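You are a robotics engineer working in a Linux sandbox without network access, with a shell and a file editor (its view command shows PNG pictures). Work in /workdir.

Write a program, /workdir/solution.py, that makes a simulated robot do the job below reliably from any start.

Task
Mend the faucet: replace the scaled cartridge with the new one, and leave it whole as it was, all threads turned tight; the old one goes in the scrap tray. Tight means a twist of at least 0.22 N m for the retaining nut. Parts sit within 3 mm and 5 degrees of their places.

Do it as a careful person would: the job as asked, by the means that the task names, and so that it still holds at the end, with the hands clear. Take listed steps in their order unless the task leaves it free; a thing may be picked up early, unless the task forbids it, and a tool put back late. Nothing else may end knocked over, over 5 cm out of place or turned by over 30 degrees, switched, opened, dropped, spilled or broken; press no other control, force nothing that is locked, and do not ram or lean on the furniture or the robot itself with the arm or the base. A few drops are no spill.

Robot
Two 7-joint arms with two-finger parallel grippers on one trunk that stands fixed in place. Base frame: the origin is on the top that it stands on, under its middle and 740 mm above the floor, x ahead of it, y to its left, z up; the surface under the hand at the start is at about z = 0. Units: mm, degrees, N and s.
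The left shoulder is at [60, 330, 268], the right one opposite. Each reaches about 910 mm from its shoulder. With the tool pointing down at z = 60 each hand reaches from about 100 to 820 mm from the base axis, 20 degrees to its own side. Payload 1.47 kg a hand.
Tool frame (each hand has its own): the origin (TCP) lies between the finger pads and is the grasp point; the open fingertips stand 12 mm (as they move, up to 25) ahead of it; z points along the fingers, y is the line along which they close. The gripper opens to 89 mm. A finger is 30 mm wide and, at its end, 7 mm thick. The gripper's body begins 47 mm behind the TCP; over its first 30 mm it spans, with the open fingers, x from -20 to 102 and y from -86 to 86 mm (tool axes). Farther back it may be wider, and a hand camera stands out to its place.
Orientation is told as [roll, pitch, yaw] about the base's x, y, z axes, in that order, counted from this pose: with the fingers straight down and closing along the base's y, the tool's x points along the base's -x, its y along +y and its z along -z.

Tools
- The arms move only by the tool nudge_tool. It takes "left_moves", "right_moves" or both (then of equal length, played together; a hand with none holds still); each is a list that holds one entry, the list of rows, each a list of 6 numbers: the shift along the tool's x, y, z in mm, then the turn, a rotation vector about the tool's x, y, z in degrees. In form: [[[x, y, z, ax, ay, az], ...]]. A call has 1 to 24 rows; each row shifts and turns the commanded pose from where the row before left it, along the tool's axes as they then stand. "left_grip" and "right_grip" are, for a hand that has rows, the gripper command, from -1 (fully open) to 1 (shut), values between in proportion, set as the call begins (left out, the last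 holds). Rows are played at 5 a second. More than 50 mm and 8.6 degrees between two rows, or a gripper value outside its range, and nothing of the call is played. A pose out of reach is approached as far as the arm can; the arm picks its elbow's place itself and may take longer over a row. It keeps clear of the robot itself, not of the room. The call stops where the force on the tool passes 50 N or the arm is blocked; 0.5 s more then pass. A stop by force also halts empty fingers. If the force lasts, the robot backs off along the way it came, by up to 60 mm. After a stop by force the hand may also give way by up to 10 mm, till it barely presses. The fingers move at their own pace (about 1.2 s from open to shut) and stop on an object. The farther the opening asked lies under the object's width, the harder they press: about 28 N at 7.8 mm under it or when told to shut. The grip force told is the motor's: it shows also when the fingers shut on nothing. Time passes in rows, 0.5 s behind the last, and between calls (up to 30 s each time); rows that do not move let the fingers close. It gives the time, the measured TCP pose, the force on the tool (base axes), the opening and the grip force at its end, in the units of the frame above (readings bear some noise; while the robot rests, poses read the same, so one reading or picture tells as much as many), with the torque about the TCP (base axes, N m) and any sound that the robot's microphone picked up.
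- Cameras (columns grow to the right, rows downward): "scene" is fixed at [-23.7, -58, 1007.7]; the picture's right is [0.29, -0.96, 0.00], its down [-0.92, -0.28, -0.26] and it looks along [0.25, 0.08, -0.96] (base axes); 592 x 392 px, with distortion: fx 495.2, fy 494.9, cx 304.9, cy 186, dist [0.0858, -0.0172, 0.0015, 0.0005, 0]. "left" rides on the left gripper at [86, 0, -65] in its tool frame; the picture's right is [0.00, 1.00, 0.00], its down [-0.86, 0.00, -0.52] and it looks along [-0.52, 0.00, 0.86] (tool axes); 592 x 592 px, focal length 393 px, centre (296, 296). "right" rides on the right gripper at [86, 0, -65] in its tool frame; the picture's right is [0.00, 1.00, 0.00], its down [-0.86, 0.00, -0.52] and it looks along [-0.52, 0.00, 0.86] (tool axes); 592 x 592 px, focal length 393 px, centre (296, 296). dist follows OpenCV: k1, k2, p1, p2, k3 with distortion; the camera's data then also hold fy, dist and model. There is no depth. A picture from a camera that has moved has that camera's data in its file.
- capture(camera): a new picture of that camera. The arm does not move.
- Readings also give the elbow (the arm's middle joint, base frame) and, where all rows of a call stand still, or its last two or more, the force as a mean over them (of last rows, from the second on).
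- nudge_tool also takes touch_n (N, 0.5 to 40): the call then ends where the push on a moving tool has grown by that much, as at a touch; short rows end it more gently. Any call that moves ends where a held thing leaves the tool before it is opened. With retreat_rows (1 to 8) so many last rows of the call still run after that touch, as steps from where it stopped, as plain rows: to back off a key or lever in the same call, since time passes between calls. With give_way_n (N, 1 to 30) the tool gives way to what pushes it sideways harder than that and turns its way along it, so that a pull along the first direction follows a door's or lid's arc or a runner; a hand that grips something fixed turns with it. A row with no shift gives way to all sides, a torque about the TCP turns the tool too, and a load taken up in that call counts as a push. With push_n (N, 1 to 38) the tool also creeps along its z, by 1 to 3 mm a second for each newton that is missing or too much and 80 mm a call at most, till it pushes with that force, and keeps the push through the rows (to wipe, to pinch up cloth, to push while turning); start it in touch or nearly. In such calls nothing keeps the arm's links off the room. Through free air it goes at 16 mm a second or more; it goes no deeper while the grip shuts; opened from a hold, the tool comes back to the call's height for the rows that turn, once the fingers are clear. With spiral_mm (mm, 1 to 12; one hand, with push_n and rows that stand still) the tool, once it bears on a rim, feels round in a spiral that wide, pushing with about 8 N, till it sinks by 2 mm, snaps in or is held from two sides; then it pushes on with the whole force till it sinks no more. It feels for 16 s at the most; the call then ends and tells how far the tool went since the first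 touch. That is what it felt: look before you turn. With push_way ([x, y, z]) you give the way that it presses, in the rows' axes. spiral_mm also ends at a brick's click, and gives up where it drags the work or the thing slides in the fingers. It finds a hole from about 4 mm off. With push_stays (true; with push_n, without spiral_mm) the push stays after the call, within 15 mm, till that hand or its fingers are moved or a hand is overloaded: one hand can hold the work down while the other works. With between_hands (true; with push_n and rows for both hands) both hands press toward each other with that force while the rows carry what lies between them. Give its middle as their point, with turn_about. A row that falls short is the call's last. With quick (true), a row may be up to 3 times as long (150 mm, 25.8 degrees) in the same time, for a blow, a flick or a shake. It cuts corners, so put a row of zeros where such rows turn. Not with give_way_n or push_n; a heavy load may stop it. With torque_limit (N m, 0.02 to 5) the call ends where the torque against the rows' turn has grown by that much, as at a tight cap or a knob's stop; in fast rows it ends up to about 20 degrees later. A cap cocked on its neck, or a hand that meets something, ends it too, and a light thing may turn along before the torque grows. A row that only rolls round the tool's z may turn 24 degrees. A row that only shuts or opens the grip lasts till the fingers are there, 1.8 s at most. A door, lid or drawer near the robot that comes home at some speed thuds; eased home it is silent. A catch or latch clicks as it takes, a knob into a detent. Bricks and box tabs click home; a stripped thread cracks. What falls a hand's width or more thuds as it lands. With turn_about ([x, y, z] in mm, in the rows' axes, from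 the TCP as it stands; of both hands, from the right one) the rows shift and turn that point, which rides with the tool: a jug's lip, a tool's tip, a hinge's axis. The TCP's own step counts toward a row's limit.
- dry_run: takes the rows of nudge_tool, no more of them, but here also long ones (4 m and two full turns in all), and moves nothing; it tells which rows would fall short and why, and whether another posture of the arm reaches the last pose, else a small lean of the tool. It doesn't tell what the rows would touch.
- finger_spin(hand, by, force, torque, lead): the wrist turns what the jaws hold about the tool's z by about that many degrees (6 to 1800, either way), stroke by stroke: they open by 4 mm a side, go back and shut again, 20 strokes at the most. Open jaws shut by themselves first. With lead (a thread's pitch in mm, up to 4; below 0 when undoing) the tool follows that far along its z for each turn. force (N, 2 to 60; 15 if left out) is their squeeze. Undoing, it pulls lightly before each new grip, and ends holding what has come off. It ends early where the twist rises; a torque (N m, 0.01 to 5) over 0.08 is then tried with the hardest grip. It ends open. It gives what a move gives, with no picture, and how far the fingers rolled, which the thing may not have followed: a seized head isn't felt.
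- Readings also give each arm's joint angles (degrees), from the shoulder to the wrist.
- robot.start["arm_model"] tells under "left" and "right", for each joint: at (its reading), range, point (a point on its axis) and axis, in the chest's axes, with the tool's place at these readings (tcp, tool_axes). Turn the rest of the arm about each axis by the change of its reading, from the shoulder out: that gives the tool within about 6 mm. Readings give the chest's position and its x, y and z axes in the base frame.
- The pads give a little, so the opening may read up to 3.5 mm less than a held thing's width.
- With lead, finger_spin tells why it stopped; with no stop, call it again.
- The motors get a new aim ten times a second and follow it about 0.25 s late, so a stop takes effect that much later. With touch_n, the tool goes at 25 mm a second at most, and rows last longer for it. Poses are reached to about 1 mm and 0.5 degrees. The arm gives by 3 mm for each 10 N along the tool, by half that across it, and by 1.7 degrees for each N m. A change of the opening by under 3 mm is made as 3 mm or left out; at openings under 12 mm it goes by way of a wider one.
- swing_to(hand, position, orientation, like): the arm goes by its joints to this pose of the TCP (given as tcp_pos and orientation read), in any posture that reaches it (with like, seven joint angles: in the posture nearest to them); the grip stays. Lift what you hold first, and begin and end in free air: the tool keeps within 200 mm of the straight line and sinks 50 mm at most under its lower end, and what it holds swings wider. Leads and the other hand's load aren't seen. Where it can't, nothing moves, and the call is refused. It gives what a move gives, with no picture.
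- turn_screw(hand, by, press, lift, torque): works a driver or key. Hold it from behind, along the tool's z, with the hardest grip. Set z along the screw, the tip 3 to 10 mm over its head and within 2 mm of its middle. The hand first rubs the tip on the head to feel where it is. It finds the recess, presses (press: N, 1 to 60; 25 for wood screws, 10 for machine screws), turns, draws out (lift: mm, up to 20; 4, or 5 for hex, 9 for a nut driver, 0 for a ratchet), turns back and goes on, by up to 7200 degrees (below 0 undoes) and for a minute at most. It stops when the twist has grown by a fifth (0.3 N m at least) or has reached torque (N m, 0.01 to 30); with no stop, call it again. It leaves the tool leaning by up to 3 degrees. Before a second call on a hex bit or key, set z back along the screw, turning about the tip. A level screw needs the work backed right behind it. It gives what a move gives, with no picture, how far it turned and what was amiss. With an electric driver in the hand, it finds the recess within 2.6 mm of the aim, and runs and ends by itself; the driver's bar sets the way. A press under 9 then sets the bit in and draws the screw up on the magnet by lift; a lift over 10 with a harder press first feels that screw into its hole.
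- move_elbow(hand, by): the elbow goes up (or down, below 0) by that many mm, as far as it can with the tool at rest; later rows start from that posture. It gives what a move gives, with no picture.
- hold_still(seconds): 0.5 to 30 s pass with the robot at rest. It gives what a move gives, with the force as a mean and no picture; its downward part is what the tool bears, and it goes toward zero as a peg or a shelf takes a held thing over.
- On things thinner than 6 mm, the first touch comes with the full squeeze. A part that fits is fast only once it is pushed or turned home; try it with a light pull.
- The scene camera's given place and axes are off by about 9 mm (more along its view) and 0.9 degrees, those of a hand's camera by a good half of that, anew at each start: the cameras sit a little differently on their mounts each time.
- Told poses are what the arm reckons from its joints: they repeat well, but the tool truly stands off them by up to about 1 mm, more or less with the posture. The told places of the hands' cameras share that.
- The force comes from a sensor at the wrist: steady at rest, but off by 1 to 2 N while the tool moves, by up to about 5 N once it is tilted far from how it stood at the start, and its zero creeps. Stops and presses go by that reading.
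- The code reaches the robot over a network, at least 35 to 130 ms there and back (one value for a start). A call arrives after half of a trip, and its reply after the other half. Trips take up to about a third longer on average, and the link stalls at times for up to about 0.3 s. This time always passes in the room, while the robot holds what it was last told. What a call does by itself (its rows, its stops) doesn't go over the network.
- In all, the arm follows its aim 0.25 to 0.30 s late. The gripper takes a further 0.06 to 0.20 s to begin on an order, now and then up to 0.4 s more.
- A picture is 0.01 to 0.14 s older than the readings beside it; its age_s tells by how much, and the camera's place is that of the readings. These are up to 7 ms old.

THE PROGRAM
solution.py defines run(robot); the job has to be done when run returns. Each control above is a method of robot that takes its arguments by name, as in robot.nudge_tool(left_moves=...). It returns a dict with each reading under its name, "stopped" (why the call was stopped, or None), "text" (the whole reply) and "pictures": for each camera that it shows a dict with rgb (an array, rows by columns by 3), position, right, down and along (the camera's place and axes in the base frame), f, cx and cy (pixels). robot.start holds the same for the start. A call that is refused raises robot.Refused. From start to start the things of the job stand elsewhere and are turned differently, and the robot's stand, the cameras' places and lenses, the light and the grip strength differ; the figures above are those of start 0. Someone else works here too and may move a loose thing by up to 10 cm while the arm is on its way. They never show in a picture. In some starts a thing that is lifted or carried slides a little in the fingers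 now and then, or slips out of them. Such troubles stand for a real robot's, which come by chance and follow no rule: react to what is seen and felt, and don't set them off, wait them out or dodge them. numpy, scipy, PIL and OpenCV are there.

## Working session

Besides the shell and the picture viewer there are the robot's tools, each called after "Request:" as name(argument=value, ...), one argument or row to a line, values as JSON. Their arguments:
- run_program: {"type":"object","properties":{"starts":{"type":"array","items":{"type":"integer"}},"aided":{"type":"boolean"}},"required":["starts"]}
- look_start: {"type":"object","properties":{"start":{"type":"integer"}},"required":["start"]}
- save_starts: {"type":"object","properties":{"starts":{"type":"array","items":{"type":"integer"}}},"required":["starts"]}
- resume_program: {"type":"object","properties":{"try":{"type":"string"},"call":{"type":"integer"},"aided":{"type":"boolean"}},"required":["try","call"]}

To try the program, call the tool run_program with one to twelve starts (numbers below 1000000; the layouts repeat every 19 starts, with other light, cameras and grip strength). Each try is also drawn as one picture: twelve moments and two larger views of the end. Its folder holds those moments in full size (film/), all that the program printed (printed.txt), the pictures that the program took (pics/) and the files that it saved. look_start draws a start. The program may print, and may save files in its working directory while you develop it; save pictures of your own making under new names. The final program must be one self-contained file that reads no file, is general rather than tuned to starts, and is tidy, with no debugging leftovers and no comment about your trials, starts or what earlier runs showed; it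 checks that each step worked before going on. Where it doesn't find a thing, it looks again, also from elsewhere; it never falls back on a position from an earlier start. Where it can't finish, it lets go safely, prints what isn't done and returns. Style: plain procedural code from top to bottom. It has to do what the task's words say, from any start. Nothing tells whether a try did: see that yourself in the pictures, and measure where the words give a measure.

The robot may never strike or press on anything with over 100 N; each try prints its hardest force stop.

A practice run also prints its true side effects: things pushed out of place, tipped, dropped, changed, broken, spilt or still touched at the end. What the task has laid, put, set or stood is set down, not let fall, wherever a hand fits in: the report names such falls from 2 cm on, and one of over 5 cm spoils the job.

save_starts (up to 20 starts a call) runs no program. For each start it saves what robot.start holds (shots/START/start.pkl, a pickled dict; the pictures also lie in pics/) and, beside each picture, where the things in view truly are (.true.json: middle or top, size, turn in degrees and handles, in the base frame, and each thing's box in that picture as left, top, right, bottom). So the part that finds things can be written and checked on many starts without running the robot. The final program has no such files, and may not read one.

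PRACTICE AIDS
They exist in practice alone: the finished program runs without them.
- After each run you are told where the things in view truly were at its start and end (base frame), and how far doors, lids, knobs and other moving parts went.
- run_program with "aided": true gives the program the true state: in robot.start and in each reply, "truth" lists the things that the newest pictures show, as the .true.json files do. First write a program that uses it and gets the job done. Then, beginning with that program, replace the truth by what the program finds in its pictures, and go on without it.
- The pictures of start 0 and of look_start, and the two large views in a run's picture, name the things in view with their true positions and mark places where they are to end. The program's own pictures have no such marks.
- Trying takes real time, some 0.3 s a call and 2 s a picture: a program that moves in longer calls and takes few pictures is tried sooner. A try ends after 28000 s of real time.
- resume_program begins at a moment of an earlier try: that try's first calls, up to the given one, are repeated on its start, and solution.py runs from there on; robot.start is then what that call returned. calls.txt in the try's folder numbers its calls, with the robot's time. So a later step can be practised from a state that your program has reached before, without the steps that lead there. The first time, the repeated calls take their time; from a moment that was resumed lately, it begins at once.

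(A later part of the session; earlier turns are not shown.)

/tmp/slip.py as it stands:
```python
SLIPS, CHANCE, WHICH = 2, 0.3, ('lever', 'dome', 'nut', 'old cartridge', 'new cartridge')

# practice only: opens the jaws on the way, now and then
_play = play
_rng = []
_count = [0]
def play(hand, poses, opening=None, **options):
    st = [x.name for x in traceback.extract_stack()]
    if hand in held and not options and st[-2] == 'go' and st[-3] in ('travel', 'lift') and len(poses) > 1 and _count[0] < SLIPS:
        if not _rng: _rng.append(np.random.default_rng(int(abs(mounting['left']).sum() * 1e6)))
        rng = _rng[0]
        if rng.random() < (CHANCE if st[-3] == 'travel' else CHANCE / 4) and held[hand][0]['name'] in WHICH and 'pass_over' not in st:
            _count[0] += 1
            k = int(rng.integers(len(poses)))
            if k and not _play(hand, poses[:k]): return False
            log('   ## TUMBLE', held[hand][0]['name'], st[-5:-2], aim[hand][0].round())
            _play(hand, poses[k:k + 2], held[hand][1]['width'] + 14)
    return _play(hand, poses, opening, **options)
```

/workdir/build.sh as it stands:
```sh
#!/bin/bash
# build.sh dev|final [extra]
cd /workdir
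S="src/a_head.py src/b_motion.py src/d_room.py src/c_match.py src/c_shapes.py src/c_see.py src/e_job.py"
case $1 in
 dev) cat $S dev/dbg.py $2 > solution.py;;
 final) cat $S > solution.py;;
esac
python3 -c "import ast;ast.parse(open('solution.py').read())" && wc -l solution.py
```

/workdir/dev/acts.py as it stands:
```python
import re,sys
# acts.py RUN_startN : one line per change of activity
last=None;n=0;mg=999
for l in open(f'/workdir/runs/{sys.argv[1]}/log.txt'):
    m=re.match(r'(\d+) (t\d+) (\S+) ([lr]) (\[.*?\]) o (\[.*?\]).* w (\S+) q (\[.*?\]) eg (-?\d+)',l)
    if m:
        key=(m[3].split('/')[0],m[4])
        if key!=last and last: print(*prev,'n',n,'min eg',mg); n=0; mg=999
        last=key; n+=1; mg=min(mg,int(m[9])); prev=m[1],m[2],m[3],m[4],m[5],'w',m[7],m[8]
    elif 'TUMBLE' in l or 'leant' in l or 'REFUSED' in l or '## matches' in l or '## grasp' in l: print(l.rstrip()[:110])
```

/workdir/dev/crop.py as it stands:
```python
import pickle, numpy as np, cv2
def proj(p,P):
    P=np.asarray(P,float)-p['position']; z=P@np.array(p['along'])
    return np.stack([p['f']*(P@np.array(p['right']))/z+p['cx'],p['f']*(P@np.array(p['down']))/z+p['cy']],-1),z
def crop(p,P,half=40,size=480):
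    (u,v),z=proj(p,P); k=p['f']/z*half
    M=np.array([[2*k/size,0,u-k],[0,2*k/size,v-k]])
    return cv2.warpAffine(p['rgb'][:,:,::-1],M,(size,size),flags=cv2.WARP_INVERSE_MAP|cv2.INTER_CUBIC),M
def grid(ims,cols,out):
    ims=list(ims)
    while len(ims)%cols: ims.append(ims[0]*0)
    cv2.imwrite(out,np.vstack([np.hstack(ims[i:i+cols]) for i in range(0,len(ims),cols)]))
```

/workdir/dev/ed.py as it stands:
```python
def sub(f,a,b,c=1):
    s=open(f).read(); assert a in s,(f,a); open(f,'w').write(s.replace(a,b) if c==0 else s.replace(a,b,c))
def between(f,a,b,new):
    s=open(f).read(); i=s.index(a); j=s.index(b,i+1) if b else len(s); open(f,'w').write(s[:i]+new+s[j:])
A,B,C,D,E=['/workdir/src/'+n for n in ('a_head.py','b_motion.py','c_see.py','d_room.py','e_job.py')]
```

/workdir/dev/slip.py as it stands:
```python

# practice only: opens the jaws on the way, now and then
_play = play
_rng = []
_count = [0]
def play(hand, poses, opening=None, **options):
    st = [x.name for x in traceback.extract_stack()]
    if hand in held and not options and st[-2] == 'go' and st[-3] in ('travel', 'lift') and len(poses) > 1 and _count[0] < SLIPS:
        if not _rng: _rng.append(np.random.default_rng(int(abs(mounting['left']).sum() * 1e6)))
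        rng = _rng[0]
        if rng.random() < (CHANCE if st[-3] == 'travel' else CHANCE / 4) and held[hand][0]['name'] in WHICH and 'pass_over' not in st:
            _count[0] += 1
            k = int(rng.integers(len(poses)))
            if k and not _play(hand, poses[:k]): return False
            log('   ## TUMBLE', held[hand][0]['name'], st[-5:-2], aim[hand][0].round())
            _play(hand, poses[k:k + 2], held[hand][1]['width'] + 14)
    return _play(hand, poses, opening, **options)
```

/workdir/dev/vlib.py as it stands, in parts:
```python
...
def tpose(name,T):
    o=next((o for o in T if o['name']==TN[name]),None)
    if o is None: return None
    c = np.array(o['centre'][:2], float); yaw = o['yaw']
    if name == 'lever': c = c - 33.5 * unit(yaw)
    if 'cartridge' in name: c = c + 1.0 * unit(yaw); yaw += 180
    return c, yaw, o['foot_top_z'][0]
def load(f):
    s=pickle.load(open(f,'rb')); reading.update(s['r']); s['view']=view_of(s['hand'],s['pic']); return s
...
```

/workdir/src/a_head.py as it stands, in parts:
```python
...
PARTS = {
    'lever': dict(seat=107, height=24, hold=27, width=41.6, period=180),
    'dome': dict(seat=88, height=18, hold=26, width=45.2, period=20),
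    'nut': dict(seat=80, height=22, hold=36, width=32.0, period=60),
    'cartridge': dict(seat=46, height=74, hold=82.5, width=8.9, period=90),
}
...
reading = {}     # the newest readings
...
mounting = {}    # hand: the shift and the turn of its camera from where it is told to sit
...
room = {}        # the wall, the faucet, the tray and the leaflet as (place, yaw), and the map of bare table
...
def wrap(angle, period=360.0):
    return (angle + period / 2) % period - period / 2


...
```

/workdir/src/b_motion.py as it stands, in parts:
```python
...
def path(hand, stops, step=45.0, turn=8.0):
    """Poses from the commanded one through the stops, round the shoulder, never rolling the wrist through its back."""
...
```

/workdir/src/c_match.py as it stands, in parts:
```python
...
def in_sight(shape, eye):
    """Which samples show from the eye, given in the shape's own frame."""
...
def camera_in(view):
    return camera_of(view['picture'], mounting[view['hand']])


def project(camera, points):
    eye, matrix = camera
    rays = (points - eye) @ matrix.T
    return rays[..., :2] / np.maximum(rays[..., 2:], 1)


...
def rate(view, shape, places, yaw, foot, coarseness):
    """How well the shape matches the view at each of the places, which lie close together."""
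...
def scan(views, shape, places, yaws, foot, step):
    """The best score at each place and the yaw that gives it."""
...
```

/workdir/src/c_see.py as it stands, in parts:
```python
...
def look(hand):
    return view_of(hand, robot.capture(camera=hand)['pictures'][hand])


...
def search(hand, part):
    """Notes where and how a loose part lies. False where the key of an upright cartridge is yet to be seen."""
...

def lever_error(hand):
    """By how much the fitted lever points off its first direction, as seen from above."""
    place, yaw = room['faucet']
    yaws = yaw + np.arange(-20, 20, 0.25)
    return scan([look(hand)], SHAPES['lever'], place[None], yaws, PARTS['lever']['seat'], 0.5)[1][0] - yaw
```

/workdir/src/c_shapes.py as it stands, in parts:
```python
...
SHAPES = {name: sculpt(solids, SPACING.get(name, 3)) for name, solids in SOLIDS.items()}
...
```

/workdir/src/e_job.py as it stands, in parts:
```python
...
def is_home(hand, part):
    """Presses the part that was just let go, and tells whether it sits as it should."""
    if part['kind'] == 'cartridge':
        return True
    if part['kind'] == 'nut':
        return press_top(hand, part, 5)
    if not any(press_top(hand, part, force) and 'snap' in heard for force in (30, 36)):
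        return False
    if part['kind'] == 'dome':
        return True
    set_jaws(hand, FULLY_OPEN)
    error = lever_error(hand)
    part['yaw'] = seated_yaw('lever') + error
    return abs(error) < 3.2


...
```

```bash
cd /workdir; sed -i "s/'dome': dict(seat=88, height=18, hold=26, width=45.2, period=20)/'dome': dict(seat=88, height=18, hold=26, width=45.2, period=30)/" src/a_head.py; grep -n "'dome': dict" src/a_head.py; ./build.sh dev /tmp/slip.py
```

```text
38:    'dome': dict(seat=88, height=18, hold=26, width=45.2, period=30),
1702 solution.py
```

Request:
run_program(
  starts=[191,194,195,196,197,198,199],
  aided=true,
)

```text
start 191: the program ran to its end; ended at 969 s after 682 calls; force stops 0; side effects: none; picture: runs/048_start191/film.png
truly, at the start (base frame, mm): cartridge middle [18.0, 143.0, 37.0], turned 105.0 degrees; dome cover middle [203.0, 100.0, 97.0], turned -70.0 degrees; faucet lever middle [214.0, 68.0, 119.0], turned -70.0 degrees; faucet scrap top [216.0, -139.0, 4.0], turned -115.0 degrees; leaflet middle [501.0, 62.0, 133.0], turned -100.0 degrees; scrap tray middle [216.0, -139.0, 13.0], turned -115.0 degrees
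truly, at the end (base frame, mm): dome cover middle [203.0, 100.0, 97.0], turned -69.0 degrees; faucet lever middle [215.0, 69.0, 119.0], turned -70.0 degrees; scaled cartridge middle [216.0, -138.0, 41.0], turned -80.0 degrees; faucet scrap top [216.0, -139.0, 4.0], turned -115.0 degrees
Beginning anew: the nut slipped from the fingers.
Beginning anew: the new cartridge slipped from the fingers.
Beginning anew: the new cartridge slipped from the fingers.
The nut is turned with 0.38 N m.
The faucet is mended.

start 194: the program ran to its end; ended at 1246 s after 849 calls; force stops 0; side effects: none; picture: runs/048_start194/film.png
truly, at the start (base frame, mm): cartridge middle [147.0, 125.0, 37.0], turned 109.0 degrees; dome cover middle [253.0, -150.0, 97.0], turned -70.0 degrees; faucet lever middle [264.0, -182.0, 119.0], turned -70.0 degrees; leaflet middle [472.0, -172.0, 133.0], turned -86.0 degrees
truly, at the end (base frame, mm): dome cover middle [253.0, -150.0, 97.0], turned -70.0 degrees; faucet lever middle [266.0, -181.0, 119.0], turned -66.0 degrees; scaled cartridge middle [200.0, -475.0, 41.0], turned -130.0 degrees; faucet scrap top [191.0, -440.0, 4.0], turned -106.0 degrees
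Beginning anew: the lever slipped from the fingers.
Beginning anew: the lever slipped from the fingers.
Beginning anew: the nut slipped from the fingers.
The nut is turned with 0.46 N m.
The faucet is mended.

start 195: the program ran to its end; ended at 578 s after 372 calls; force stops 0; side effects: none; picture: runs/048_start195/film.png
truly, at the start (base frame, mm): cartridge middle [213.0, 253.0, 37.0], turned 46.0 degrees; dome cover middle [203.0, 100.0, 97.0], turned -70.0 degrees; faucet lever middle [214.0, 68.0, 119.0], turned -70.0 degrees; faucet scrap top [138.0, -85.0, 4.0], turned -93.0 degrees; leaflet middle [505.0, 179.0, 133.0], turned -101.0 degrees; scrap tray middle [138.0, -85.0, 13.0], turned -93.0 degrees
truly, at the end (base frame, mm): dome cover middle [203.0, 100.0, 97.0], turned -77.0 degrees; faucet lever middle [214.0, 68.0, 119.0], turned -71.0 degrees; scaled cartridge middle [138.0, -85.0, 41.0], turned -170.0 degrees; faucet scrap top [138.0, -85.0, 4.0], turned -93.0 degrees
Beginning anew: the dome slipped from the fingers.
Beginning anew: the dome slipped from the fingers.
The nut is turned with 0.37 N m.
The faucet is mended.

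start 196: the program ran to its end; ended at 742 s after 481 calls; force stops 0; side effects: none; picture: runs/048_start196/film.png
truly, at the start (base frame, mm): cartridge middle [121.0, -156.0, 37.0], turned 85.0 degrees; dome cover middle [285.0, -210.0, 97.0], turned -25.0 degrees; faucet lever middle [315.0, -224.0, 119.0], turned -25.0 degrees; faucet scrap top [355.0, -416.0, 4.0], turned -39.0 degrees; leaflet middle [492.0, 16.0, 133.0], turned -57.0 degrees; scrap tray middle [355.0, -416.0, 13.0], turned -39.0 degrees
truly, at the end (base frame, mm): cartridge middle [284.0, -209.0, 83.0], turned -25.0 degrees; dome cover middle [285.0, -210.0, 97.0], turned -57.0 degrees; faucet lever middle [315.0, -224.0, 119.0], turned -26.0 degrees; scaled cartridge middle [357.0, -415.0, 41.0], turned -109.0 degrees; faucet scrap top [355.0, -416.0, 4.0], turned -39.0 degrees
Beginning anew: the dome slipped from the fingers.
Beginning anew: the dome slipped from the fingers.
The nut is turned with 0.38 N m.
The faucet is mended.

start 197: the program ran to its end; ended at 753 s after 548 calls; force stops 0; side effects: none; picture: runs/048_start197/film.png
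truly, at the start (base frame, mm): cartridge middle [96.0, -53.0, 37.0], turned 73.0 degrees; dome cover middle [214.0, -139.0, 97.0], turned -25.0 degrees; faucet lever middle [245.0, -153.0, 119.0], turned -25.0 degrees; faucet scrap top [377.0, -358.0, 4.0], turned -30.0 degrees; leaflet middle [443.0, -47.0, 133.0], turned -61.0 degrees; scrap tray middle [377.0, -358.0, 13.0], turned -30.0 degrees
truly, at the end (base frame, mm): cartridge middle [213.0, -138.0, 83.0], turned -26.0 degrees; retaining nut middle [214.0, -139.0, 91.0], turned -29.0 degrees; dome cover middle [214.0, -139.0, 97.0], turned -24.0 degrees; faucet lever middle [244.0, -154.0, 119.0], turned -26.0 degrees; scaled cartridge middle [376.0, -356.0, 41.0], turned -89.0 degrees; faucet scrap top [377.0, -358.0, 4.0], turned -30.0 degrees
Beginning anew: the dome slipped from the fingers.
Beginning anew: the dome slipped from the fingers.
The nut is turned with 0.37 N m.
The faucet is mended.

start 198: the program ran to its end; ended at 1545 s after 1139 calls; force stops 0; side effects: none; picture: runs/048_start198/film.png
truly, at the start (base frame, mm): cartridge middle [42.0, 103.0, 37.0], turned 54.0 degrees; dome cover middle [214.0, -139.0, 97.0], turned -25.0 degrees; faucet lever middle [245.0, -153.0, 119.0], turned -25.0 degrees; faucet scrap top [353.0, -282.0, 4.0], turned -10.0 degrees; leaflet middle [363.0, 20.0, 133.0], turned -42.0 degrees; scrap tray middle [353.0, -282.0, 13.0], turned -10.0 degrees
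truly, at the end (base frame, mm): cartridge middle [213.0, -138.0, 83.0], turned -25.0 degrees; retaining nut middle [214.0, -139.0, 91.0], turned -32.0 degrees; dome cover middle [214.0, -139.0, 97.0], turned -25.0 degrees; faucet lever middle [245.0, -153.0, 119.0], turned -24.0 degrees; scaled cartridge middle [350.0, -284.0, 20.0], turned -10.0 degrees; faucet scrap top [355.0, -283.0, 4.0], turned -11.0 degrees
Beginning anew: the nut slipped from the fingers.
Beginning anew: the old cartridge slipped from the fingers.
Beginning anew: the new cartridge slipped from the fingers.
Beginning anew: the nut slipped from the fingers.
The nut is turned with 0.40 N m.
The faucet is mended.

start 199: the program ran to its end; ended at 754 s after 498 calls; force stops 0; side effects: none; picture: runs/048_start199/film.png
truly, at the start (base frame, mm): cartridge middle [160.0, -72.0, 37.0], turned 158.0 degrees; faucet lever middle [315.0, -224.0, 119.0], turned -25.0 degrees; faucet scrap top [387.0, -368.0, 4.0], turned -51.0 degrees; leaflet middle [540.0, -91.0, 133.0], turned -48.0 degrees; scrap tray middle [387.0, -368.0, 13.0], turned -51.0 degrees
truly, at the end (base frame, mm): cartridge middle [284.0, -209.0, 83.0], turned -26.0 degrees; dome cover middle [285.0, -210.0, 97.0], turned -25.0 degrees; faucet lever middle [316.0, -224.0, 119.0], turned -25.0 degrees; scaled cartridge middle [387.0, -366.0, 41.0], turned -90.0 degrees; faucet scrap top [387.0, -368.0, 4.0], turned -51.0 degrees
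Beginning anew: the nut slipped from the fingers.
Beginning anew: the nut slipped from the fingers.
The nut is turned with 0.37 N m.
The faucet is mended.
```

```bash
cd /workdir; python3 dev/summ.py 048 | sed 's/ OOR//g'; cat > /tmp/le.py <<'EOF'
import glob,re
for d in sorted(glob.glob('runs/04[3-8]_start*')):
    try: L=open(d+'/log.txt').read().split('\n')
    except: continue
    fy=None
    for i,l in enumerate(L):
        if '## calibrate True' in l: fy=float(re.search(r"'faucet': \(\[.*?\], (\S+)\)",l)[1])
        if '## lever_error' in l:
            e=float(l.split()[2]); m=re.search(r"\('faucet lever', \[(.*?)\], (\S+), (\S+), (\S+)\)",L[i-1])
            print(d[5:], 'faucet yaw est',round((fy+180)%360-180,1),'err',e,'est abs',round((fy+e+180)%360-180,1), 'truth',m and m[3])
EOF
python3 /tmp/le.py
```

```text
191 1 L:lever *po st26 L:dome *po st25 L:nut TUMBLE L:nut st37 L:old st90 L:new TUMBLE L:new st82 L:new DROP nokey L:new st82 nokey L:new in128 L:nut st36 L:nut in124 pr127 L:dome in116 *sn pr131 L:lever in135 *sn pr156
194 4 R:lever TUMBLE *po R:lever TUMBLE R:lever st38 *po R:dome st26 R:nut st37 R:old st85 nokey R:new in128 R:nut DROP !R:nut !R:nut R:nut st26 R:nut in123 pr127 R:dome *sn in114 pr130 R:lever st28 R:lever in133 *sn pr156
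195 5 L:lever *po st27 L:dome *po TUMBLE L:dome TUMBLE L:dome st24 L:nut st37 L:old st86 nokey L:new in127 L:nut in120 pr127 L:dome in115 *sn pr131 L:lever in134 *sn pr156
196 6 R:lever *po st27 R:dome *po TUMBLE R:dome TUMBLE R:dome st26 R:nut st37 R:old st86 nokey R:new in128 R:nut in120 pr127 R:dome in115 *sn pr131 R:lever in135 *sn pr156
197 7 R:lever *po st27 R:dome *po TUMBLE R:dome TUMBLE R:dome st24 R:nut st36 R:old st86 nokey nokey R:new st63 nokey R:new in129 R:nut in120 pr127 R:dome in116 *sn pr131 R:lever in135 *sn pr156
198 8 R:lever *po st28 R:dome *po st25 R:nut DROP dr78 dr78 dr78 dr78 dr78 dr77 DROP dr77 DROP dr78 dr78 dr78 dr78 R:nut st31 R:old TUMBLE *th R:old st31 R:old st31 R:new TUMBLE nokey R:new st82 nokey R:new in128 R:nut R:nut st37 R:nut st38 R:nut in120 pr127 R:dome in115 *sn pr130 R:lever in135 *sn pr156
199 9 R:lever *po st27 R:dome *po st25 R:nut TUMBLE R:nut TUMBLE R:nut st35 R:old st86 nokey R:new in128 R:nut in120 pr127 R:dome in114 *sn pr131 R:lever in135 *sn pr156
043_start171 faucet yaw est -70.2 err -0.75 est abs -70.9 truth -71.0
043_start172 faucet yaw est -70.2 err 0.25 est abs -69.9 truth -70.0
043_start173 faucet yaw est -115.5 err 1.75 est abs -113.8 truth -114.0
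043_start174 faucet yaw est -25.0 err -0.5 est abs -25.5 truth -25.0
043_start175 faucet yaw est -69.0 err -0.75 est abs -69.8 truth -70.0
043_start176 faucet yaw est -70.5 err -0.5 est abs -71.0 truth -71.0
043_start177 faucet yaw est -24.5 err -0.75 est abs -25.2 truth -25.0
043_start178 faucet yaw est -25.0 err -1.0 est abs -26.0 truth -25.0
043_start179 faucet yaw est -24.5 err 0.25 est abs -24.2 truth -25.0
043_start180 faucet yaw est -25.0 err -4.0 est abs -29.0 truth -28.0
043_start180 faucet yaw est -25.0 err 0.0 est abs -25.0 truth -26.0
044_start181 faucet yaw est -25.0 err 2.0 est abs -23.0 truth -25.0
044_start182 faucet yaw est -24.5 err 1.75 est abs -22.8 truth -23.0
044_start183 faucet yaw est -70.5 err -0.25 est abs -70.8 truth -71.0
044_start185 faucet yaw est -24.8 err -0.25 est abs -25.0 truth -25.0
044_start186 faucet yaw est -24.8 err 0.75 est abs -24.0 truth -25.0
044_start187 faucet yaw est -70.2 err 0.0 est abs -70.2 truth -70.0
044_start188 faucet yaw est -24.8 err -2.25 est abs -27.0 truth -25.0
044_start189 faucet yaw est -69.0 err -1.0 est abs -70.0 truth -70.0
045_start181 faucet yaw est -24.8 err 2.25 est abs -22.5 truth -24.0
045_start184 faucet yaw est -70.2 err -1.25 est abs -71.4 truth -69.0
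046_start153 faucet yaw est -70.5 err 0.25 est abs -70.2 truth -70.0
046_start154 faucet yaw est -114.5 err 0.25 est abs -114.2 truth -114.0
046_start190 faucet yaw est -70.2 err 2.0 est abs -68.2 truth -69.0
046_start192 faucet yaw est -114.8 err 0.5 est abs -114.3 truth -115.0
046_start193 faucet yaw est -24.8 err 0.0 est abs -24.8 truth -25.0
048_start191 faucet yaw est -70.2 err 0.75 est abs -69.4 truth -70.0
048_start194 faucet yaw est -69.5 err 2.75 est abs -66.8 truth -66.0
048_start195 faucet yaw est -70.5 err 0.25 est abs -70.2 truth -71.0
048_start196 faucet yaw est -25.0 err -2.0 est abs -27.0 truth -26.0
048_start197 faucet yaw est -25.5 err 0.75 est abs -24.8 truth -26.0
048_start198 faucet yaw est -25.0 err 0.0 est abs -25.0 truth -24.0
048_start199 faucet yaw est -25.2 err 2.25 est abs -23.0 truth -25.0
```

```bash
cd /workdir; cat dev/vlib.py; cat dev/sheet.py; for r in 045_start184 044_start181 044_start188 048_start199 048_start194 043_start171; do ls runs/$r/*lever_error*; done
```

```text
import sys,glob,pickle,time,os
sys.path.insert(0,'/workdir/dev')
from scipy.spatial import ConvexHull
from scipy.optimize import least_squares
for n in ('a_head','b_motion','d_room','c_match','c_shapes','c_see','e_job'):
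    if os.path.exists(f'/workdir/src/{n}.py'): exec(compile(open(f'/workdir/src/{n}.py').read(),n,'exec'))
mounting.update({h:np.zeros(6) for h in HANDS})
import crop as CR
TN = {'lever': 'faucet lever', 'dome': 'dome cover', 'nut': 'retaining nut', 'old cartridge': 'scaled cartridge', 'new cartridge': 'cartridge'}
def tpose(name,T):
    o=next((o for o in T if o['name']==TN[name]),None)
    if o is None: return None
    c = np.array(o['centre'][:2], float); yaw = o['yaw']
    if name == 'lever': c = c - 33.5 * unit(yaw)
    if 'cartridge' in name: c = c + 1.0 * unit(yaw); yaw += 180
    return c, yaw, o['foot_top_z'][0]
def load(f):
    s=pickle.load(open(f,'rb')); reading.update(s['r']); s['view']=view_of(s['hand'],s['pic']); return s
def overlay(view,shape,place,yaw,foot,half=40,size=400,zc=12,label=''):
    cam=camera_of(view['picture'],mounting[view['hand']]); o=np.r_[place,foot]
    R=Rotation.from_euler('z',yaw,degrees=True).as_matrix(); sh=in_sight(shape,(cam[0]-o)@R)
    c=project(cam,o+zc*UP); k=393*half/((o+zc*UP-cam[0])@cam[1][2]); s=2*k/size
    im=cv2.warpAffine(view['picture']['rgb'][:,:,::-1],np.array([[s,0,c[0]-k],[0,s,c[1]-k]]),(size,size),flags=cv2.WARP_INVERSE_MAP|cv2.INTER_CUBIC)
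    for p,col in zip((project(cam,o+shape['points'][sh]@R.T)-c+k)/s,shape['colour'][sh]):
        if col<0: cv2.circle(im,(int(round(p[0])),int(round(p[1]))),1,(0,255,0),-1)
    cv2.putText(im,label,(3,14),0,0.45,(0,0,255),1)
    return im
import sys,glob,pickle,cv2,numpy as np
# sheet.py RUN_startN nn nn ... -> /tmp/sheet.png
ims=[]
for a in sys.argv[1:]:
    if 'start' in a: d=a; continue
    f=glob.glob(f'/workdir/runs/{d}/p{int(a):02d}_*.pkl')[0]; s=pickle.load(open(f,'rb'))
    im=cv2.resize(s['pic']['rgb'][:,:,::-1],(500,500),interpolation=cv2.INTER_AREA); cv2.putText(im,d[-3:]+' '+a,(5,18),0,0.6,(0,0,255),2); ims.append(im)
while len(ims)%3: ims.append(0*ims[0])
cv2.imwrite('/tmp/sheet.png',np.vstack([np.hstack(ims[i:i+3]) for i in range(0,len(ims),3)]))
runs/045_start184/p20_lever_error.pkl
runs/044_start181/p21_lever_error.pkl
runs/044_start188/p21_lever_error.pkl
runs/048_start199/p32_lever_error.pkl
runs/048_start194/p73_lever_error.pkl
runs/043_start171/p37_lever_error.pkl
```

```bash
cd /workdir; cat > /tmp/lv.py <<'EOF'
exec(open('/workdir/dev/vlib.py').read())
ims=[]
for r in '045_start184 044_start181 044_start188 048_start199 048_start194 043_start171'.split():
    f=glob.glob(f'/workdir/runs/{r}/*lever_error*')[-1]
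    s=pickle.load(open(f,'rb')); mounting.update(s['mounting']); s=load(f)
    place,yaw=s['room']['faucet']; T=tpose('lever',s['truth'])
    yaws=yaw+np.arange(-8,8.1,1)
    sc=[scan([s['view']],SHAPES['lever'],place[None],[y],107,0.5)[0][0] for y in yaws]
    print(r,round(T[1]-wrap(yaw),1),np.round(sc,2).tolist(), reading[s['hand']+'_orientation'])
    im=s['pic']['rgb'][:,:,::-1].copy()
    cam=camera_in(s['view']); R=Rotation.from_euler('z',T[1],degrees=True).as_matrix(); o=np.r_[place,107]
    sh=in_sight(SHAPES['lever'],(cam[0]-o)@R)&(SHAPES['lever']['colour']<0)
    for p in project(cam,o+SHAPES['lever']['points'][sh]@R.T): cv2.circle(im,(int(round(p[0])),int(round(p[1]))),1,(0,255,0),-1)
    ims.append(im)
cv2.imwrite('/tmp/sheet.png',np.vstack([np.hstack(ims[:3]),np.hstack(ims[3:])]))
EOF
python3 /tmp/lv.py
```

```text
045_start184 1.2 [0.55, 0.59, 0.58, 0.59, 0.6, 0.62, 0.64, 0.68, 0.65, 0.67, 0.65, 0.6, 0.59, 0.58, 0.59, 0.59, 0.59] [0.0, 0.1, -70.2]
044_start181 0.0 [0.6, 0.58, 0.59, 0.59, 0.6, 0.6, 0.61, 0.63, 0.64, 0.64, 0.66, 0.64, 0.62, 0.59, 0.58, 0.58, 0.56] [0.1, 0.1, -24.9]
044_start188 -0.2 [0.59, 0.6, 0.61, 0.62, 0.65, 0.67, 0.7, 0.68, 0.66, 0.67, 0.63, 0.62, 0.62, 0.62, 0.61, 0.58, 0.58] [0.0, 0.0, -24.6]
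048_start199 0.2 [0.57, 0.59, 0.59, 0.6, 0.61, 0.61, 0.6, 0.62, 0.62, 0.62, 0.64, 0.63, 0.61, 0.59, 0.57, 0.56, 0.56] [0.1, 0.0, -25.0]
048_start194 3.5 [0.55, 0.56, 0.56, 0.57, 0.57, 0.57, 0.57, 0.58, 0.61, 0.66, 0.7, 0.69, 0.65, 0.67, 0.59, 0.56, 0.56] [0.0, 0.0, 110.3]
043_start171 -0.8 [0.56, 0.57, 0.58, 0.59, 0.61, 0.66, 0.67, 0.71, 0.72, 0.61, 0.6, 0.61, 0.59, 0.55, 0.54, 0.58, 0.56] [0.0, 0.0, 109.7]
```

View /tmp/sheet.png

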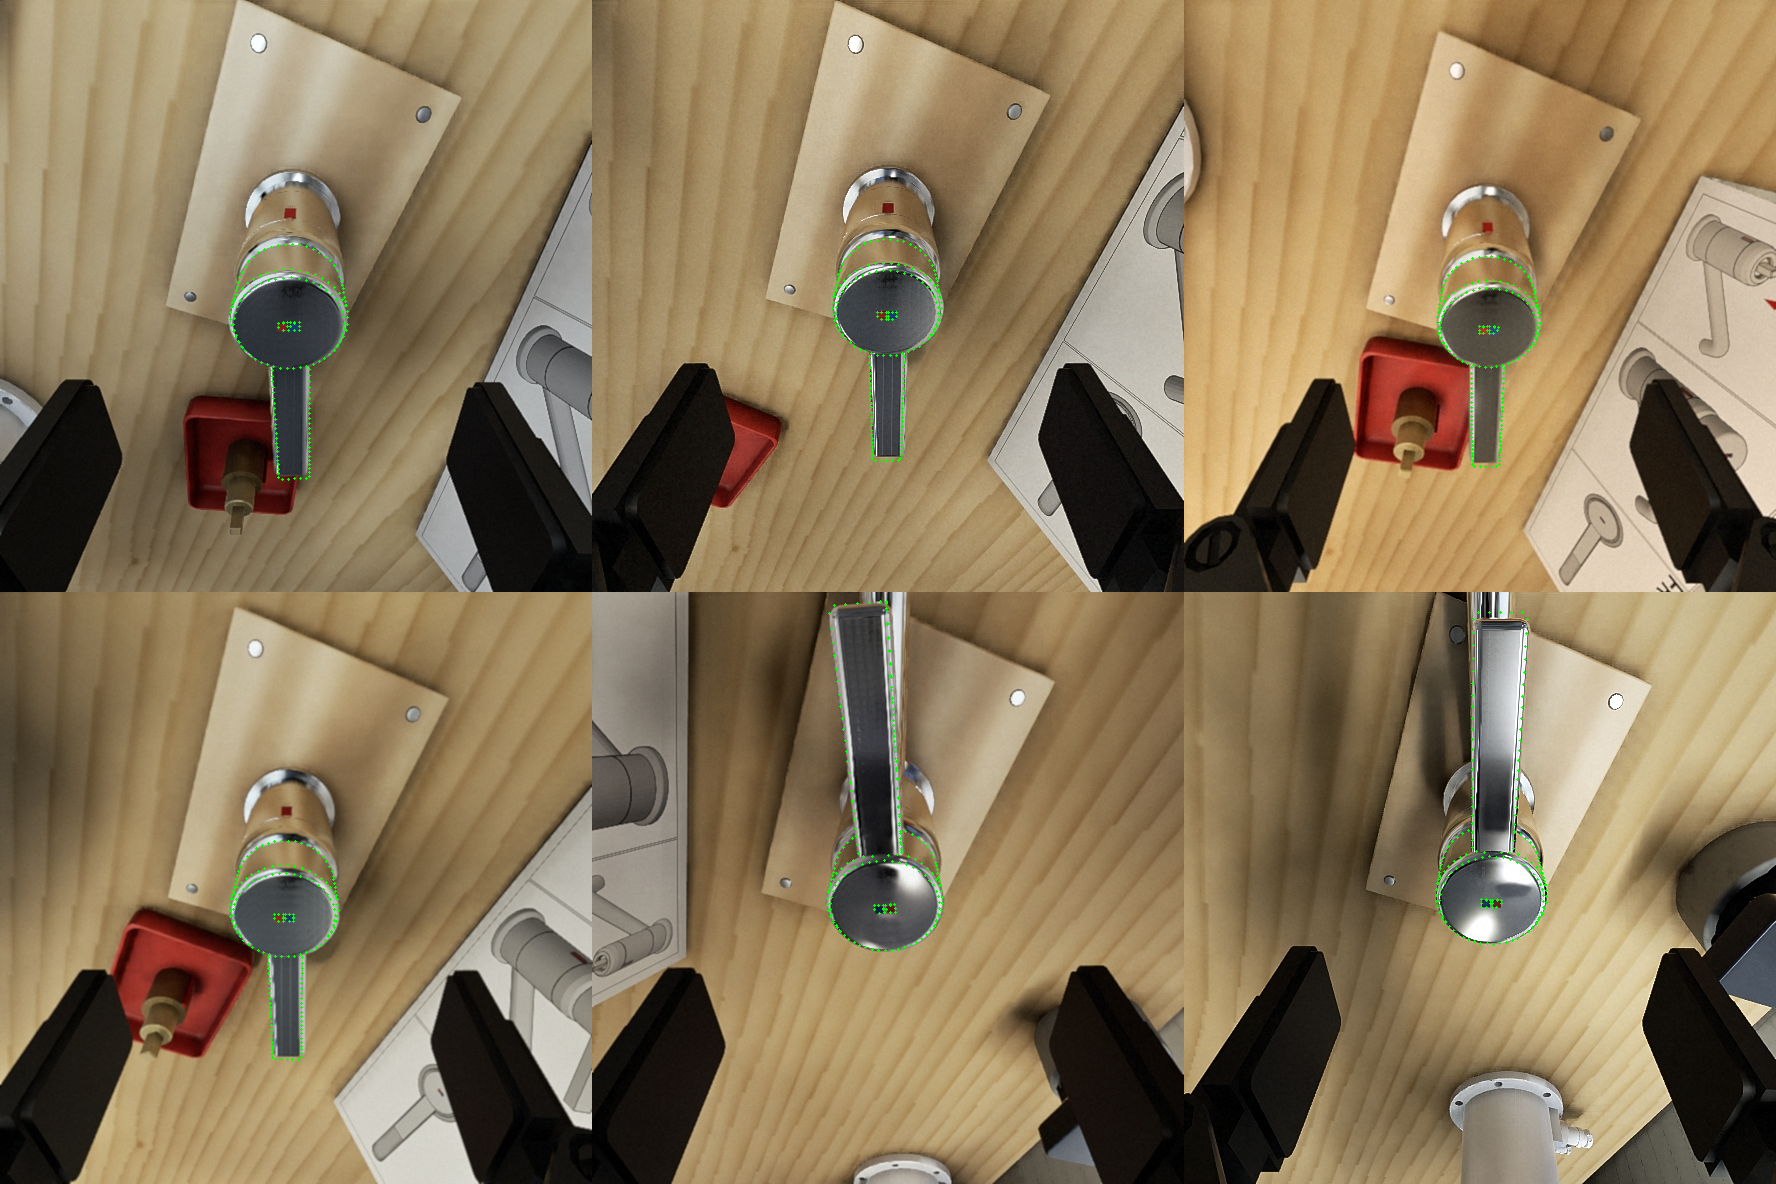

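```bash
cd /workdir; cat > /tmp/lv2.py <<'EOF'
exec(open('/workdir/dev/vlib.py').read())
from scipy.ndimage import gaussian_filter1d
E=[]
for f in sorted(glob.glob('/workdir/runs/0[34]*/*lever_error*')):
    s=pickle.load(open(f,'rb')); mounting.update(s['mounting']); s=load(f)
    place,yaw=s['room']['faucet']; T=tpose('lever',s['truth'] or [])
    if T is None: continue
    yaws=yaw+np.arange(-20,20,0.25)
    sc=np.array([rate(s['view'],SHAPES['lever'],place[None],y,107,0.5)[0] for y in yaws])
    est=[yaws[sc.argmax()]]+[yaws[gaussian_filter1d(sc,g*4).argmax()] for g in (1,1.5,2,3)]
    E.append(wrap(np.array(est)-T[1]))
E=np.array(E); print(len(E)); print(E.std(0).round(2), np.abs(E).max(0).round(2), E.mean(0).round(2))
EOF
python3 /tmp/lv2.py
```

```text
49
[0.94 0.72 0.59 0.53 0.53] [2.5  1.75 1.5  1.5  1.5 ] [ 0.08  0.07  0.08  0.07 -0.03]
```

```bash
cd /workdir; cat > /tmp/lv3.py <<'EOF'
exec(open('/workdir/dev/vlib.py').read())
from scipy.ndimage import gaussian_filter1d
E=[]
for d in sorted(glob.glob('/workdir/runs/04[3-8]*')):
    fs=sorted(glob.glob(d+'/*centre_on_faucet*'))[-4:]
    le=glob.glob(d+'/*lever_error*')
    if not fs or not le: continue
    s=pickle.load(open(le[0],'rb')); mounting.update(s['mounting']); place,yaw=s['room']['faucet']
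    S=[load(f) for f in fs]; T=next(tpose('lever',x['truth']) for x in S if tpose('lever',x['truth']))
    yaws=yaw+np.arange(-20,20,0.25)
    sc=np.array([np.mean([rate(x['view'],SHAPES['lever'],place[None],y,107,0.5)[0] for x in S]) for y in yaws])
    est=[yaws[sc.argmax()]]+[yaws[gaussian_filter1d(sc,g*4).argmax()] for g in (1,1.5,2,3)]
    E.append(wrap(np.array(est)-T[1]))
E=np.array(E); print(len(E)); print(E.std(0).round(2), np.abs(E).max(0).round(2), E.mean(0).round(2))
EOF
python3 /tmp/lv3.py
```

```text
32
[0.37 0.45 0.49 0.54 0.59] [1.   1.   1.   1.   1.25] [0.02 0.02 0.02 0.02 0.05]
```

```bash
cd /workdir; cat > /tmp/e4.py <<'EOF'
import sys; sys.path.insert(0,'/workdir/dev')
from ed import *
between(C,'def lever_error(hand):',None,'''def lever_error(hand):
    """By how much the fitted lever points off its first direction. Its rounded edges give the match a broad peak."""
    (place, yaw), view = room['faucet'], look(hand)
    errors = np.arange(-20, 20, 0.25)
    scores = [rate(view, SHAPES['lever'], place[None], yaw + error, PARTS['lever']['seat'], 0.5)[0] for error in errors]
    return errors[gaussian_filter1d(scores, 8).argmax()]
''')
sub(A,'from scipy.optimize import least_squares\n','from scipy.ndimage import gaussian_filter1d\nfrom scipy.optimize import least_squares\n')
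sub(E,'abs(error) < 3.2','abs(error) < 2.8')
EOF
python3 /tmp/e4.py; ./build.sh final; awk 'length>120{print FILENAME": "FNR": "length": "$0}' src/*.py; python3 dev/acts.py 048_start198 2>/dev/null | sed -n '28,110p' | cut -c1-170
```

```text
1632 solution.py
94 t153 unscrew/regrip_nut/settle r [213.9, -137.7, 117.5] w 46.4 [-4, -64, 58, 164, 53, 73, 64] n 3 min eg 941
95 t154 regrip_nut/squeeze/set_jaws r [213.3, -138.3, 117.2] w 32.0 [-4, -64, 58, 164, 53, 73, 64] n 1 min eg 941
96 t155 take/lift/unscrew r [213.3, -138.2, 117.2] w 32.0 [-4, -64, 58, 164, 53, 73, 64] n 1 min eg 941
98 t159 lift/unscrew/is_fast r [214.4, -139.6, 118.2] w 32.0 [25, -42, 28, 168, 23, 53, -91] n 2 min eg 960
99 t160 unscrew/is_fast/upward_force r [214.4, -139.6, 118.4] w 32.0 [25, -42, 28, 168, 23, 53, -91] n 1 min eg 960
100 t161 lift/unscrew/is_fast r [214.5, -139.5, 118.4] w 32.0 [25, -41, 28, 167, 23, 53, -91] n 1 min eg 959
103 t166 unscrew/regrip_nut/settle r [213.7, -138.2, 118.3] w 46.4 [-4, -64, 58, 164, 53, 73, 64] n 3 min eg 943
104 t168 regrip_nut/squeeze/set_jaws r [213.2, -138.5, 118.2] w 32.0 [-4, -64, 58, 164, 53, 73, 64] n 1 min eg 943
105 t168 take/lift/unscrew r [213.2, -138.4, 118.1] w 32.0 [-4, -64, 58, 164, 53, 73, 64] n 1 min eg 943
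107 t173 lift/unscrew/is_fast r [214.4, -139.6, 119.4] w 32.0 [25, -42, 28, 168, 23, 53, -92] n 2 min eg 960
108 t174 unscrew/is_fast/upward_force r [214.4, -139.6, 119.5] w 32.0 [25, -42, 28, 168, 23, 53, -92] n 1 min eg 960
109 t175 lift/unscrew/is_fast r [214.5, -139.6, 119.6] w 32.0 [26, -42, 28, 167, 23, 53, -92] n 1 min eg 960
112 t180 unscrew/regrip_nut/settle r [213.8, -137.7, 118.8] w 46.4 [-4, -65, 58, 164, 53, 73, 64] n 3 min eg 942
113 t181 regrip_nut/squeeze/set_jaws r [213.3, -138.2, 118.6] w 32.0 [-4, -64, 58, 164, 53, 73, 64] n 1 min eg 942
114 t182 take/lift/unscrew r [213.2, -138.2, 118.7] w 32.0 [-4, -64, 58, 164, 53, 73, 64] n 1 min eg 942
116 t186 lift/unscrew/is_fast r [214.4, -139.7, 120.0] w 32.0 [26, -42, 28, 168, 23, 53, -91] n 2 min eg 962
117 t188 unscrew/is_fast/upward_force r [214.4, -139.7, 120.0] w 32.0 [26, -42, 28, 168, 23, 53, -91] n 1 min eg 962
118 t188 lift/unscrew/is_fast r [214.4, -139.6, 120.0] w 32.0 [26, -42, 28, 168, 23, 53, -91] n 1 min eg 962
122 t194 unscrew/regrip_nut/settle r [214.1, -138.7, 119.2] w 46.4 [-4, -64, 58, 164, 53, 73, 64] n 4 min eg 943
123 t196 regrip_nut/squeeze/set_jaws r [213.6, -138.8, 118.8] w 32.0 [-4, -64, 58, 164, 53, 73, 64] n 1 min eg 943
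124 t197 take/lift/unscrew r [213.6, -138.8, 118.8] w 32.0 [-4, -64, 58, 164, 53, 73, 64] n 1 min eg 943
126 t201 lift/unscrew/is_fast r [214.1, -139.2, 119.9] w 32.0 [26, -42, 27, 168, 22, 53, -91] n 2 min eg 961
127 t202 unscrew/is_fast/upward_force r [214.1, -139.2, 119.9] w 32.0 [26, -42, 27, 168, 22, 53, -91] n 1 min eg 961
128 t203 lift/unscrew/is_fast r [214.1, -139.2, 119.9] w 32.0 [26, -42, 27, 168, 22, 53, -91] n 1 min eg 961
131 t208 unscrew/regrip_nut/settle r [214.3, -138.4, 120.7] w 46.4 [-4, -64, 57, 164, 52, 73, 64] n 3 min eg 942
132 t210 regrip_nut/squeeze/set_jaws r [213.6, -138.8, 120.4] w 32.0 [-4, -64, 57, 164, 52, 73, 64] n 1 min eg 943
133 t211 take/lift/unscrew r [213.6, -138.8, 120.4] w 32.0 [-4, -64, 57, 164, 52, 73, 64] n 1 min eg 943
135 t215 lift/unscrew/is_fast r [214.9, -138.6, 126.7] w 32.0 [27, -42, 26, 167, 21, 54, -90] n 2 min eg 962
136 t216 unscrew/is_fast/upward_force r [214.7, -138.8, 126.4] w 32.0 [27, -42, 26, 167, 21, 54, -90] n 1 min eg 965
137 t217 lift/unscrew/is_fast r [214.3, -138.8, 122.4] w 32.0 [27, -42, 26, 167, 22, 53, -90] n 1 min eg 962
139 t220 take/lift r [214.4, -138.7, 179.3] w 32.0 [25, -48, 23, 161, 19, 66, -91] n 2 min eg 967
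142 t229 set_aside/stand/travel r [284.2, -229.9, 141.7] w 17.6 [10, -42, 14, 166, 12, 55, -90] n 1 min eg 940
   ## matches nut 3 [(0.54, [229, -200], 9, 19, 2)] cpu 6.2
154 t241 search/views_round/travel r [267.0, -295.5, 209.8] w 88.8 [-39, -72, 35, 159, 34, 88, 76] n 3 min eg 805
157 t251 choose_grip/retire/travel r [260.2, -110.3, 450.2] w 88.8 [-15, -41, 33, 105, 22, 109, 31] n 1 min eg 868
160 t256 hover_over/choose_grip/retire r [275.7, -474.8, 600.1] w 88.8 [-33, -15, 0, 64, 0, 130, 60] n 3 min eg 811
170 t273 take/drag r [227.3, -234.9, 127.1] w 2.4 [13, -60, 19, 175, 19, 64, -56] n 6 min eg 955
177 t280 search/views_round/travel r [289.0, -252.0, 209.9] w 88.8 [-17, -55, 30, 157, 25, 75, 8] n 2 min eg 889
193 t284 views_round/retire/travel r [260.3, -109.3, 449.9] w 88.8 [-11, -39, 32, 105, 20, 108, 7] n 1 min eg 874
196 t289 search/views_round/retire r [276.0, -475.1, 600.4] w 88.8 [-32, -15, 0, 64, 0, 130, 34] n 3 min eg 816
   ## matches nut 3 [(0.59, [222, -214], 8, 19, 2)] cpu 5.7
204 t298 search/views_round/travel l [233.9, -197.0, 218.9] w 88.8 [75, 3, -7, 124, 36, 32, -64] n 7 min eg 319
210 t309 choose_grip/retire/travel l [259.6, 110.1, 450.2] w 88.8 [60, -30, -7, 107, -3, 102, -28] n 4 min eg 301
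214 t313 hover_over/choose_grip/retire l [234.1, 136.4, 599.6] w 88.8 [46, -15, 0, 64, 0, 130, -33] n 4 min eg 307
234 t327 take/drag r [218.7, -219.6, 126.0] w 1.9 [17, -61, 21, 176, 20, 64, -19] n 6 min eg 968
   ## matches nut 3 [(0.6, [219, -216], 11, 19, 2)] cpu 6.3
246 t341 search/views_round/travel r [167.5, -171.8, 210.4] w 88.3 [51, -62, 3, 163, 3, 78, -83] n 4 min eg 913
249 t350 choose_grip/retire/travel r [261.8, -110.2, 449.7] w 88.3 [40, -29, 4, 106, 2, 102, -63] n 1 min eg 912
252 t356 hover_over/choose_grip/retire r [276.1, -475.1, 599.8] w 88.3 [-34, -14, 0, 64, 0, 130, -60] n 3 min eg 820
265 t368 take/drag r [223.9, -229.7, 126.7] w 2.9 [14, -60, 20, 175, 20, 64, -25] n 5 min eg 952
   ## matches nut 3 [(0.6, [220, -216], 12, 19, 2)] cpu 5.5
277 t382 search/views_round/travel r [171.1, -182.5, 210.3] w 88.8 [48, -64, 3, 164, 3, 80, -86] n 4 min eg 900
280 t390 choose_grip/retire/travel r [259.8, -109.0, 450.5] w 88.8 [37, -29, 6, 106, 3, 102, -64] n 1 min eg 913
283 t396 hover_over/choose_grip/retire r [276.3, -474.3, 600.1] w 88.8 [-34, -14, 0, 64, 0, 130, -60] n 3 min eg 820
301 t407 take/drag r [221.6, -223.1, 126.6] w 2.9 [16, -60, 20, 175, 19, 64, -23] n 5 min eg 949
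   ## matches nut 3 [(0.61, [221, -216], 11, 19, 2)] cpu 5.0
313 t422 search/views_round/travel r [169.9, -174.9, 209.9] w 88.3 [49, -63, 4, 164, 3, 78, -84] n 4 min eg 906
316 t429 choose_grip/retire/travel r [261.7, -108.3, 448.9] w 88.3 [38, -28, 5, 106, 3, 102, -63] n 1 min eg 910
319 t435 hover_over/choose_grip/retire r [275.9, -474.5, 600.0] w 88.3 [-34, -15, 0, 64, 0, 130, -60] n 3 min eg 820
339 t447 take/drag r [225.1, -229.3, 127.1] w 2.4 [14, -61, 21, 175, 20, 64, -26] n 5 min eg 949
   ## matches nut 3 [(0.52, [223, -216], 191, 19, 2)] cpu 5.5
351 t461 search/views_round/travel r [174.1, -180.6, 208.8] w 88.8 [47, -63, 4, 164, 3, 79, -86] n 4 min eg 896
354 t470 choose_grip/retire/travel r [261.5, -107.9, 449.3] w 88.8 [36, -28, 7, 106, 3, 102, -64] n 1 min eg 910
357 t475 hover_over/choose_grip/retire r [276.5, -474.9, 600.0] w 88.8 [-35, -14, 0, 64, 0, 130, -60] n 3 min eg 821
369 t489 take/drag r [217.5, -217.9, 127.5] w 1.9 [18, -60, 21, 175, 20, 64, -21] n 6 min eg 957
   ## matches nut 3 [(0.53, [224, -216], 190, 19, 2)] cpu 6.4
381 t503 search/views_round/travel r [174.2, -169.7, 210.2] w 88.8 [50, -61, 3, 163, 3, 77, -84] n 4 min eg 908
384 t512 choose_grip/retire/travel r [259.5, -110.1, 450.4] w 88.8 [39, -29, 5, 107, 2, 102, -63] n 1 min eg 915
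387 t518 hover_over/choose_grip/retire r [276.1, -474.9, 599.9] w 88.8 [-34, -15, 0, 64, 0, 130, -60] n 3 min eg 820
399 t533 take/drag r [218.4, -220.2, 127.8] w 1.9 [16, -61, 21, 175, 20, 65, -21] n 6 min eg 955
   ## matches nut 3 [(0.52, [224, -217], 191, 19, 2)] cpu 5.7
411 t547 search/views_round/travel r [175.0, -171.0, 210.5] w 88.8 [49, -61, 3, 163, 3, 77, -84] n 4 min eg 908
414 t555 choose_grip/retire/travel r [260.1, -109.9, 451.4] w 88.8 [39, -29, 5, 107, 2, 102, -63] n 1 min eg 915
417 t561 hover_over/choose_grip/retire r [275.6, -474.6, 599.7] w 88.8 [-34, -15, 0, 64, 0, 130, -60] n 3 min eg 820
428 t572 take/drag r [220.2, -222.9, 126.5] w 1.9 [16, -60, 20, 175, 20, 64, -23] n 5 min eg 954
   ## matches nut 3 [(0.6, [226, -217], 12, 19, 2)] cpu 5.7
440 t586 search/views_round/travel r [176.8, -171.7, 209.4] w 88.8 [48, -60, 3, 163, 3, 77, -84] n 4 min eg 903
443 t595 choose_grip/retire/travel r [260.5, -109.5, 448.9] w 88.8 [38, -29, 6, 107, 2, 102, -63] n 1 min eg 912
446 t600 hover_over/choose_grip/retire r [276.2, -475.1, 599.7] w 88.8 [-34, -15, 0, 64, 0, 130, -60] n 3 min eg 820
459 t616 take/drag r [226.7, -233.9, 126.8] w 1.3 [11, -61, 21, 176, 21, 65, -29] n 7 min eg 943
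   ## matches nut 3 [(0.59, [226, -217], 13, 19, 2)] cpu 5.7
471 t630 search/views_round/travel r [176.0, -185.5, 210.1] w 88.8 [45, -64, 4, 164, 4, 79, -88] n 4 min eg 887
474 t639 choose_grip/retire/travel r [260.1, -108.2, 449.0] w 88.8 [33, -29, 8, 107, 4, 102, -65] n 1 min eg 912
```

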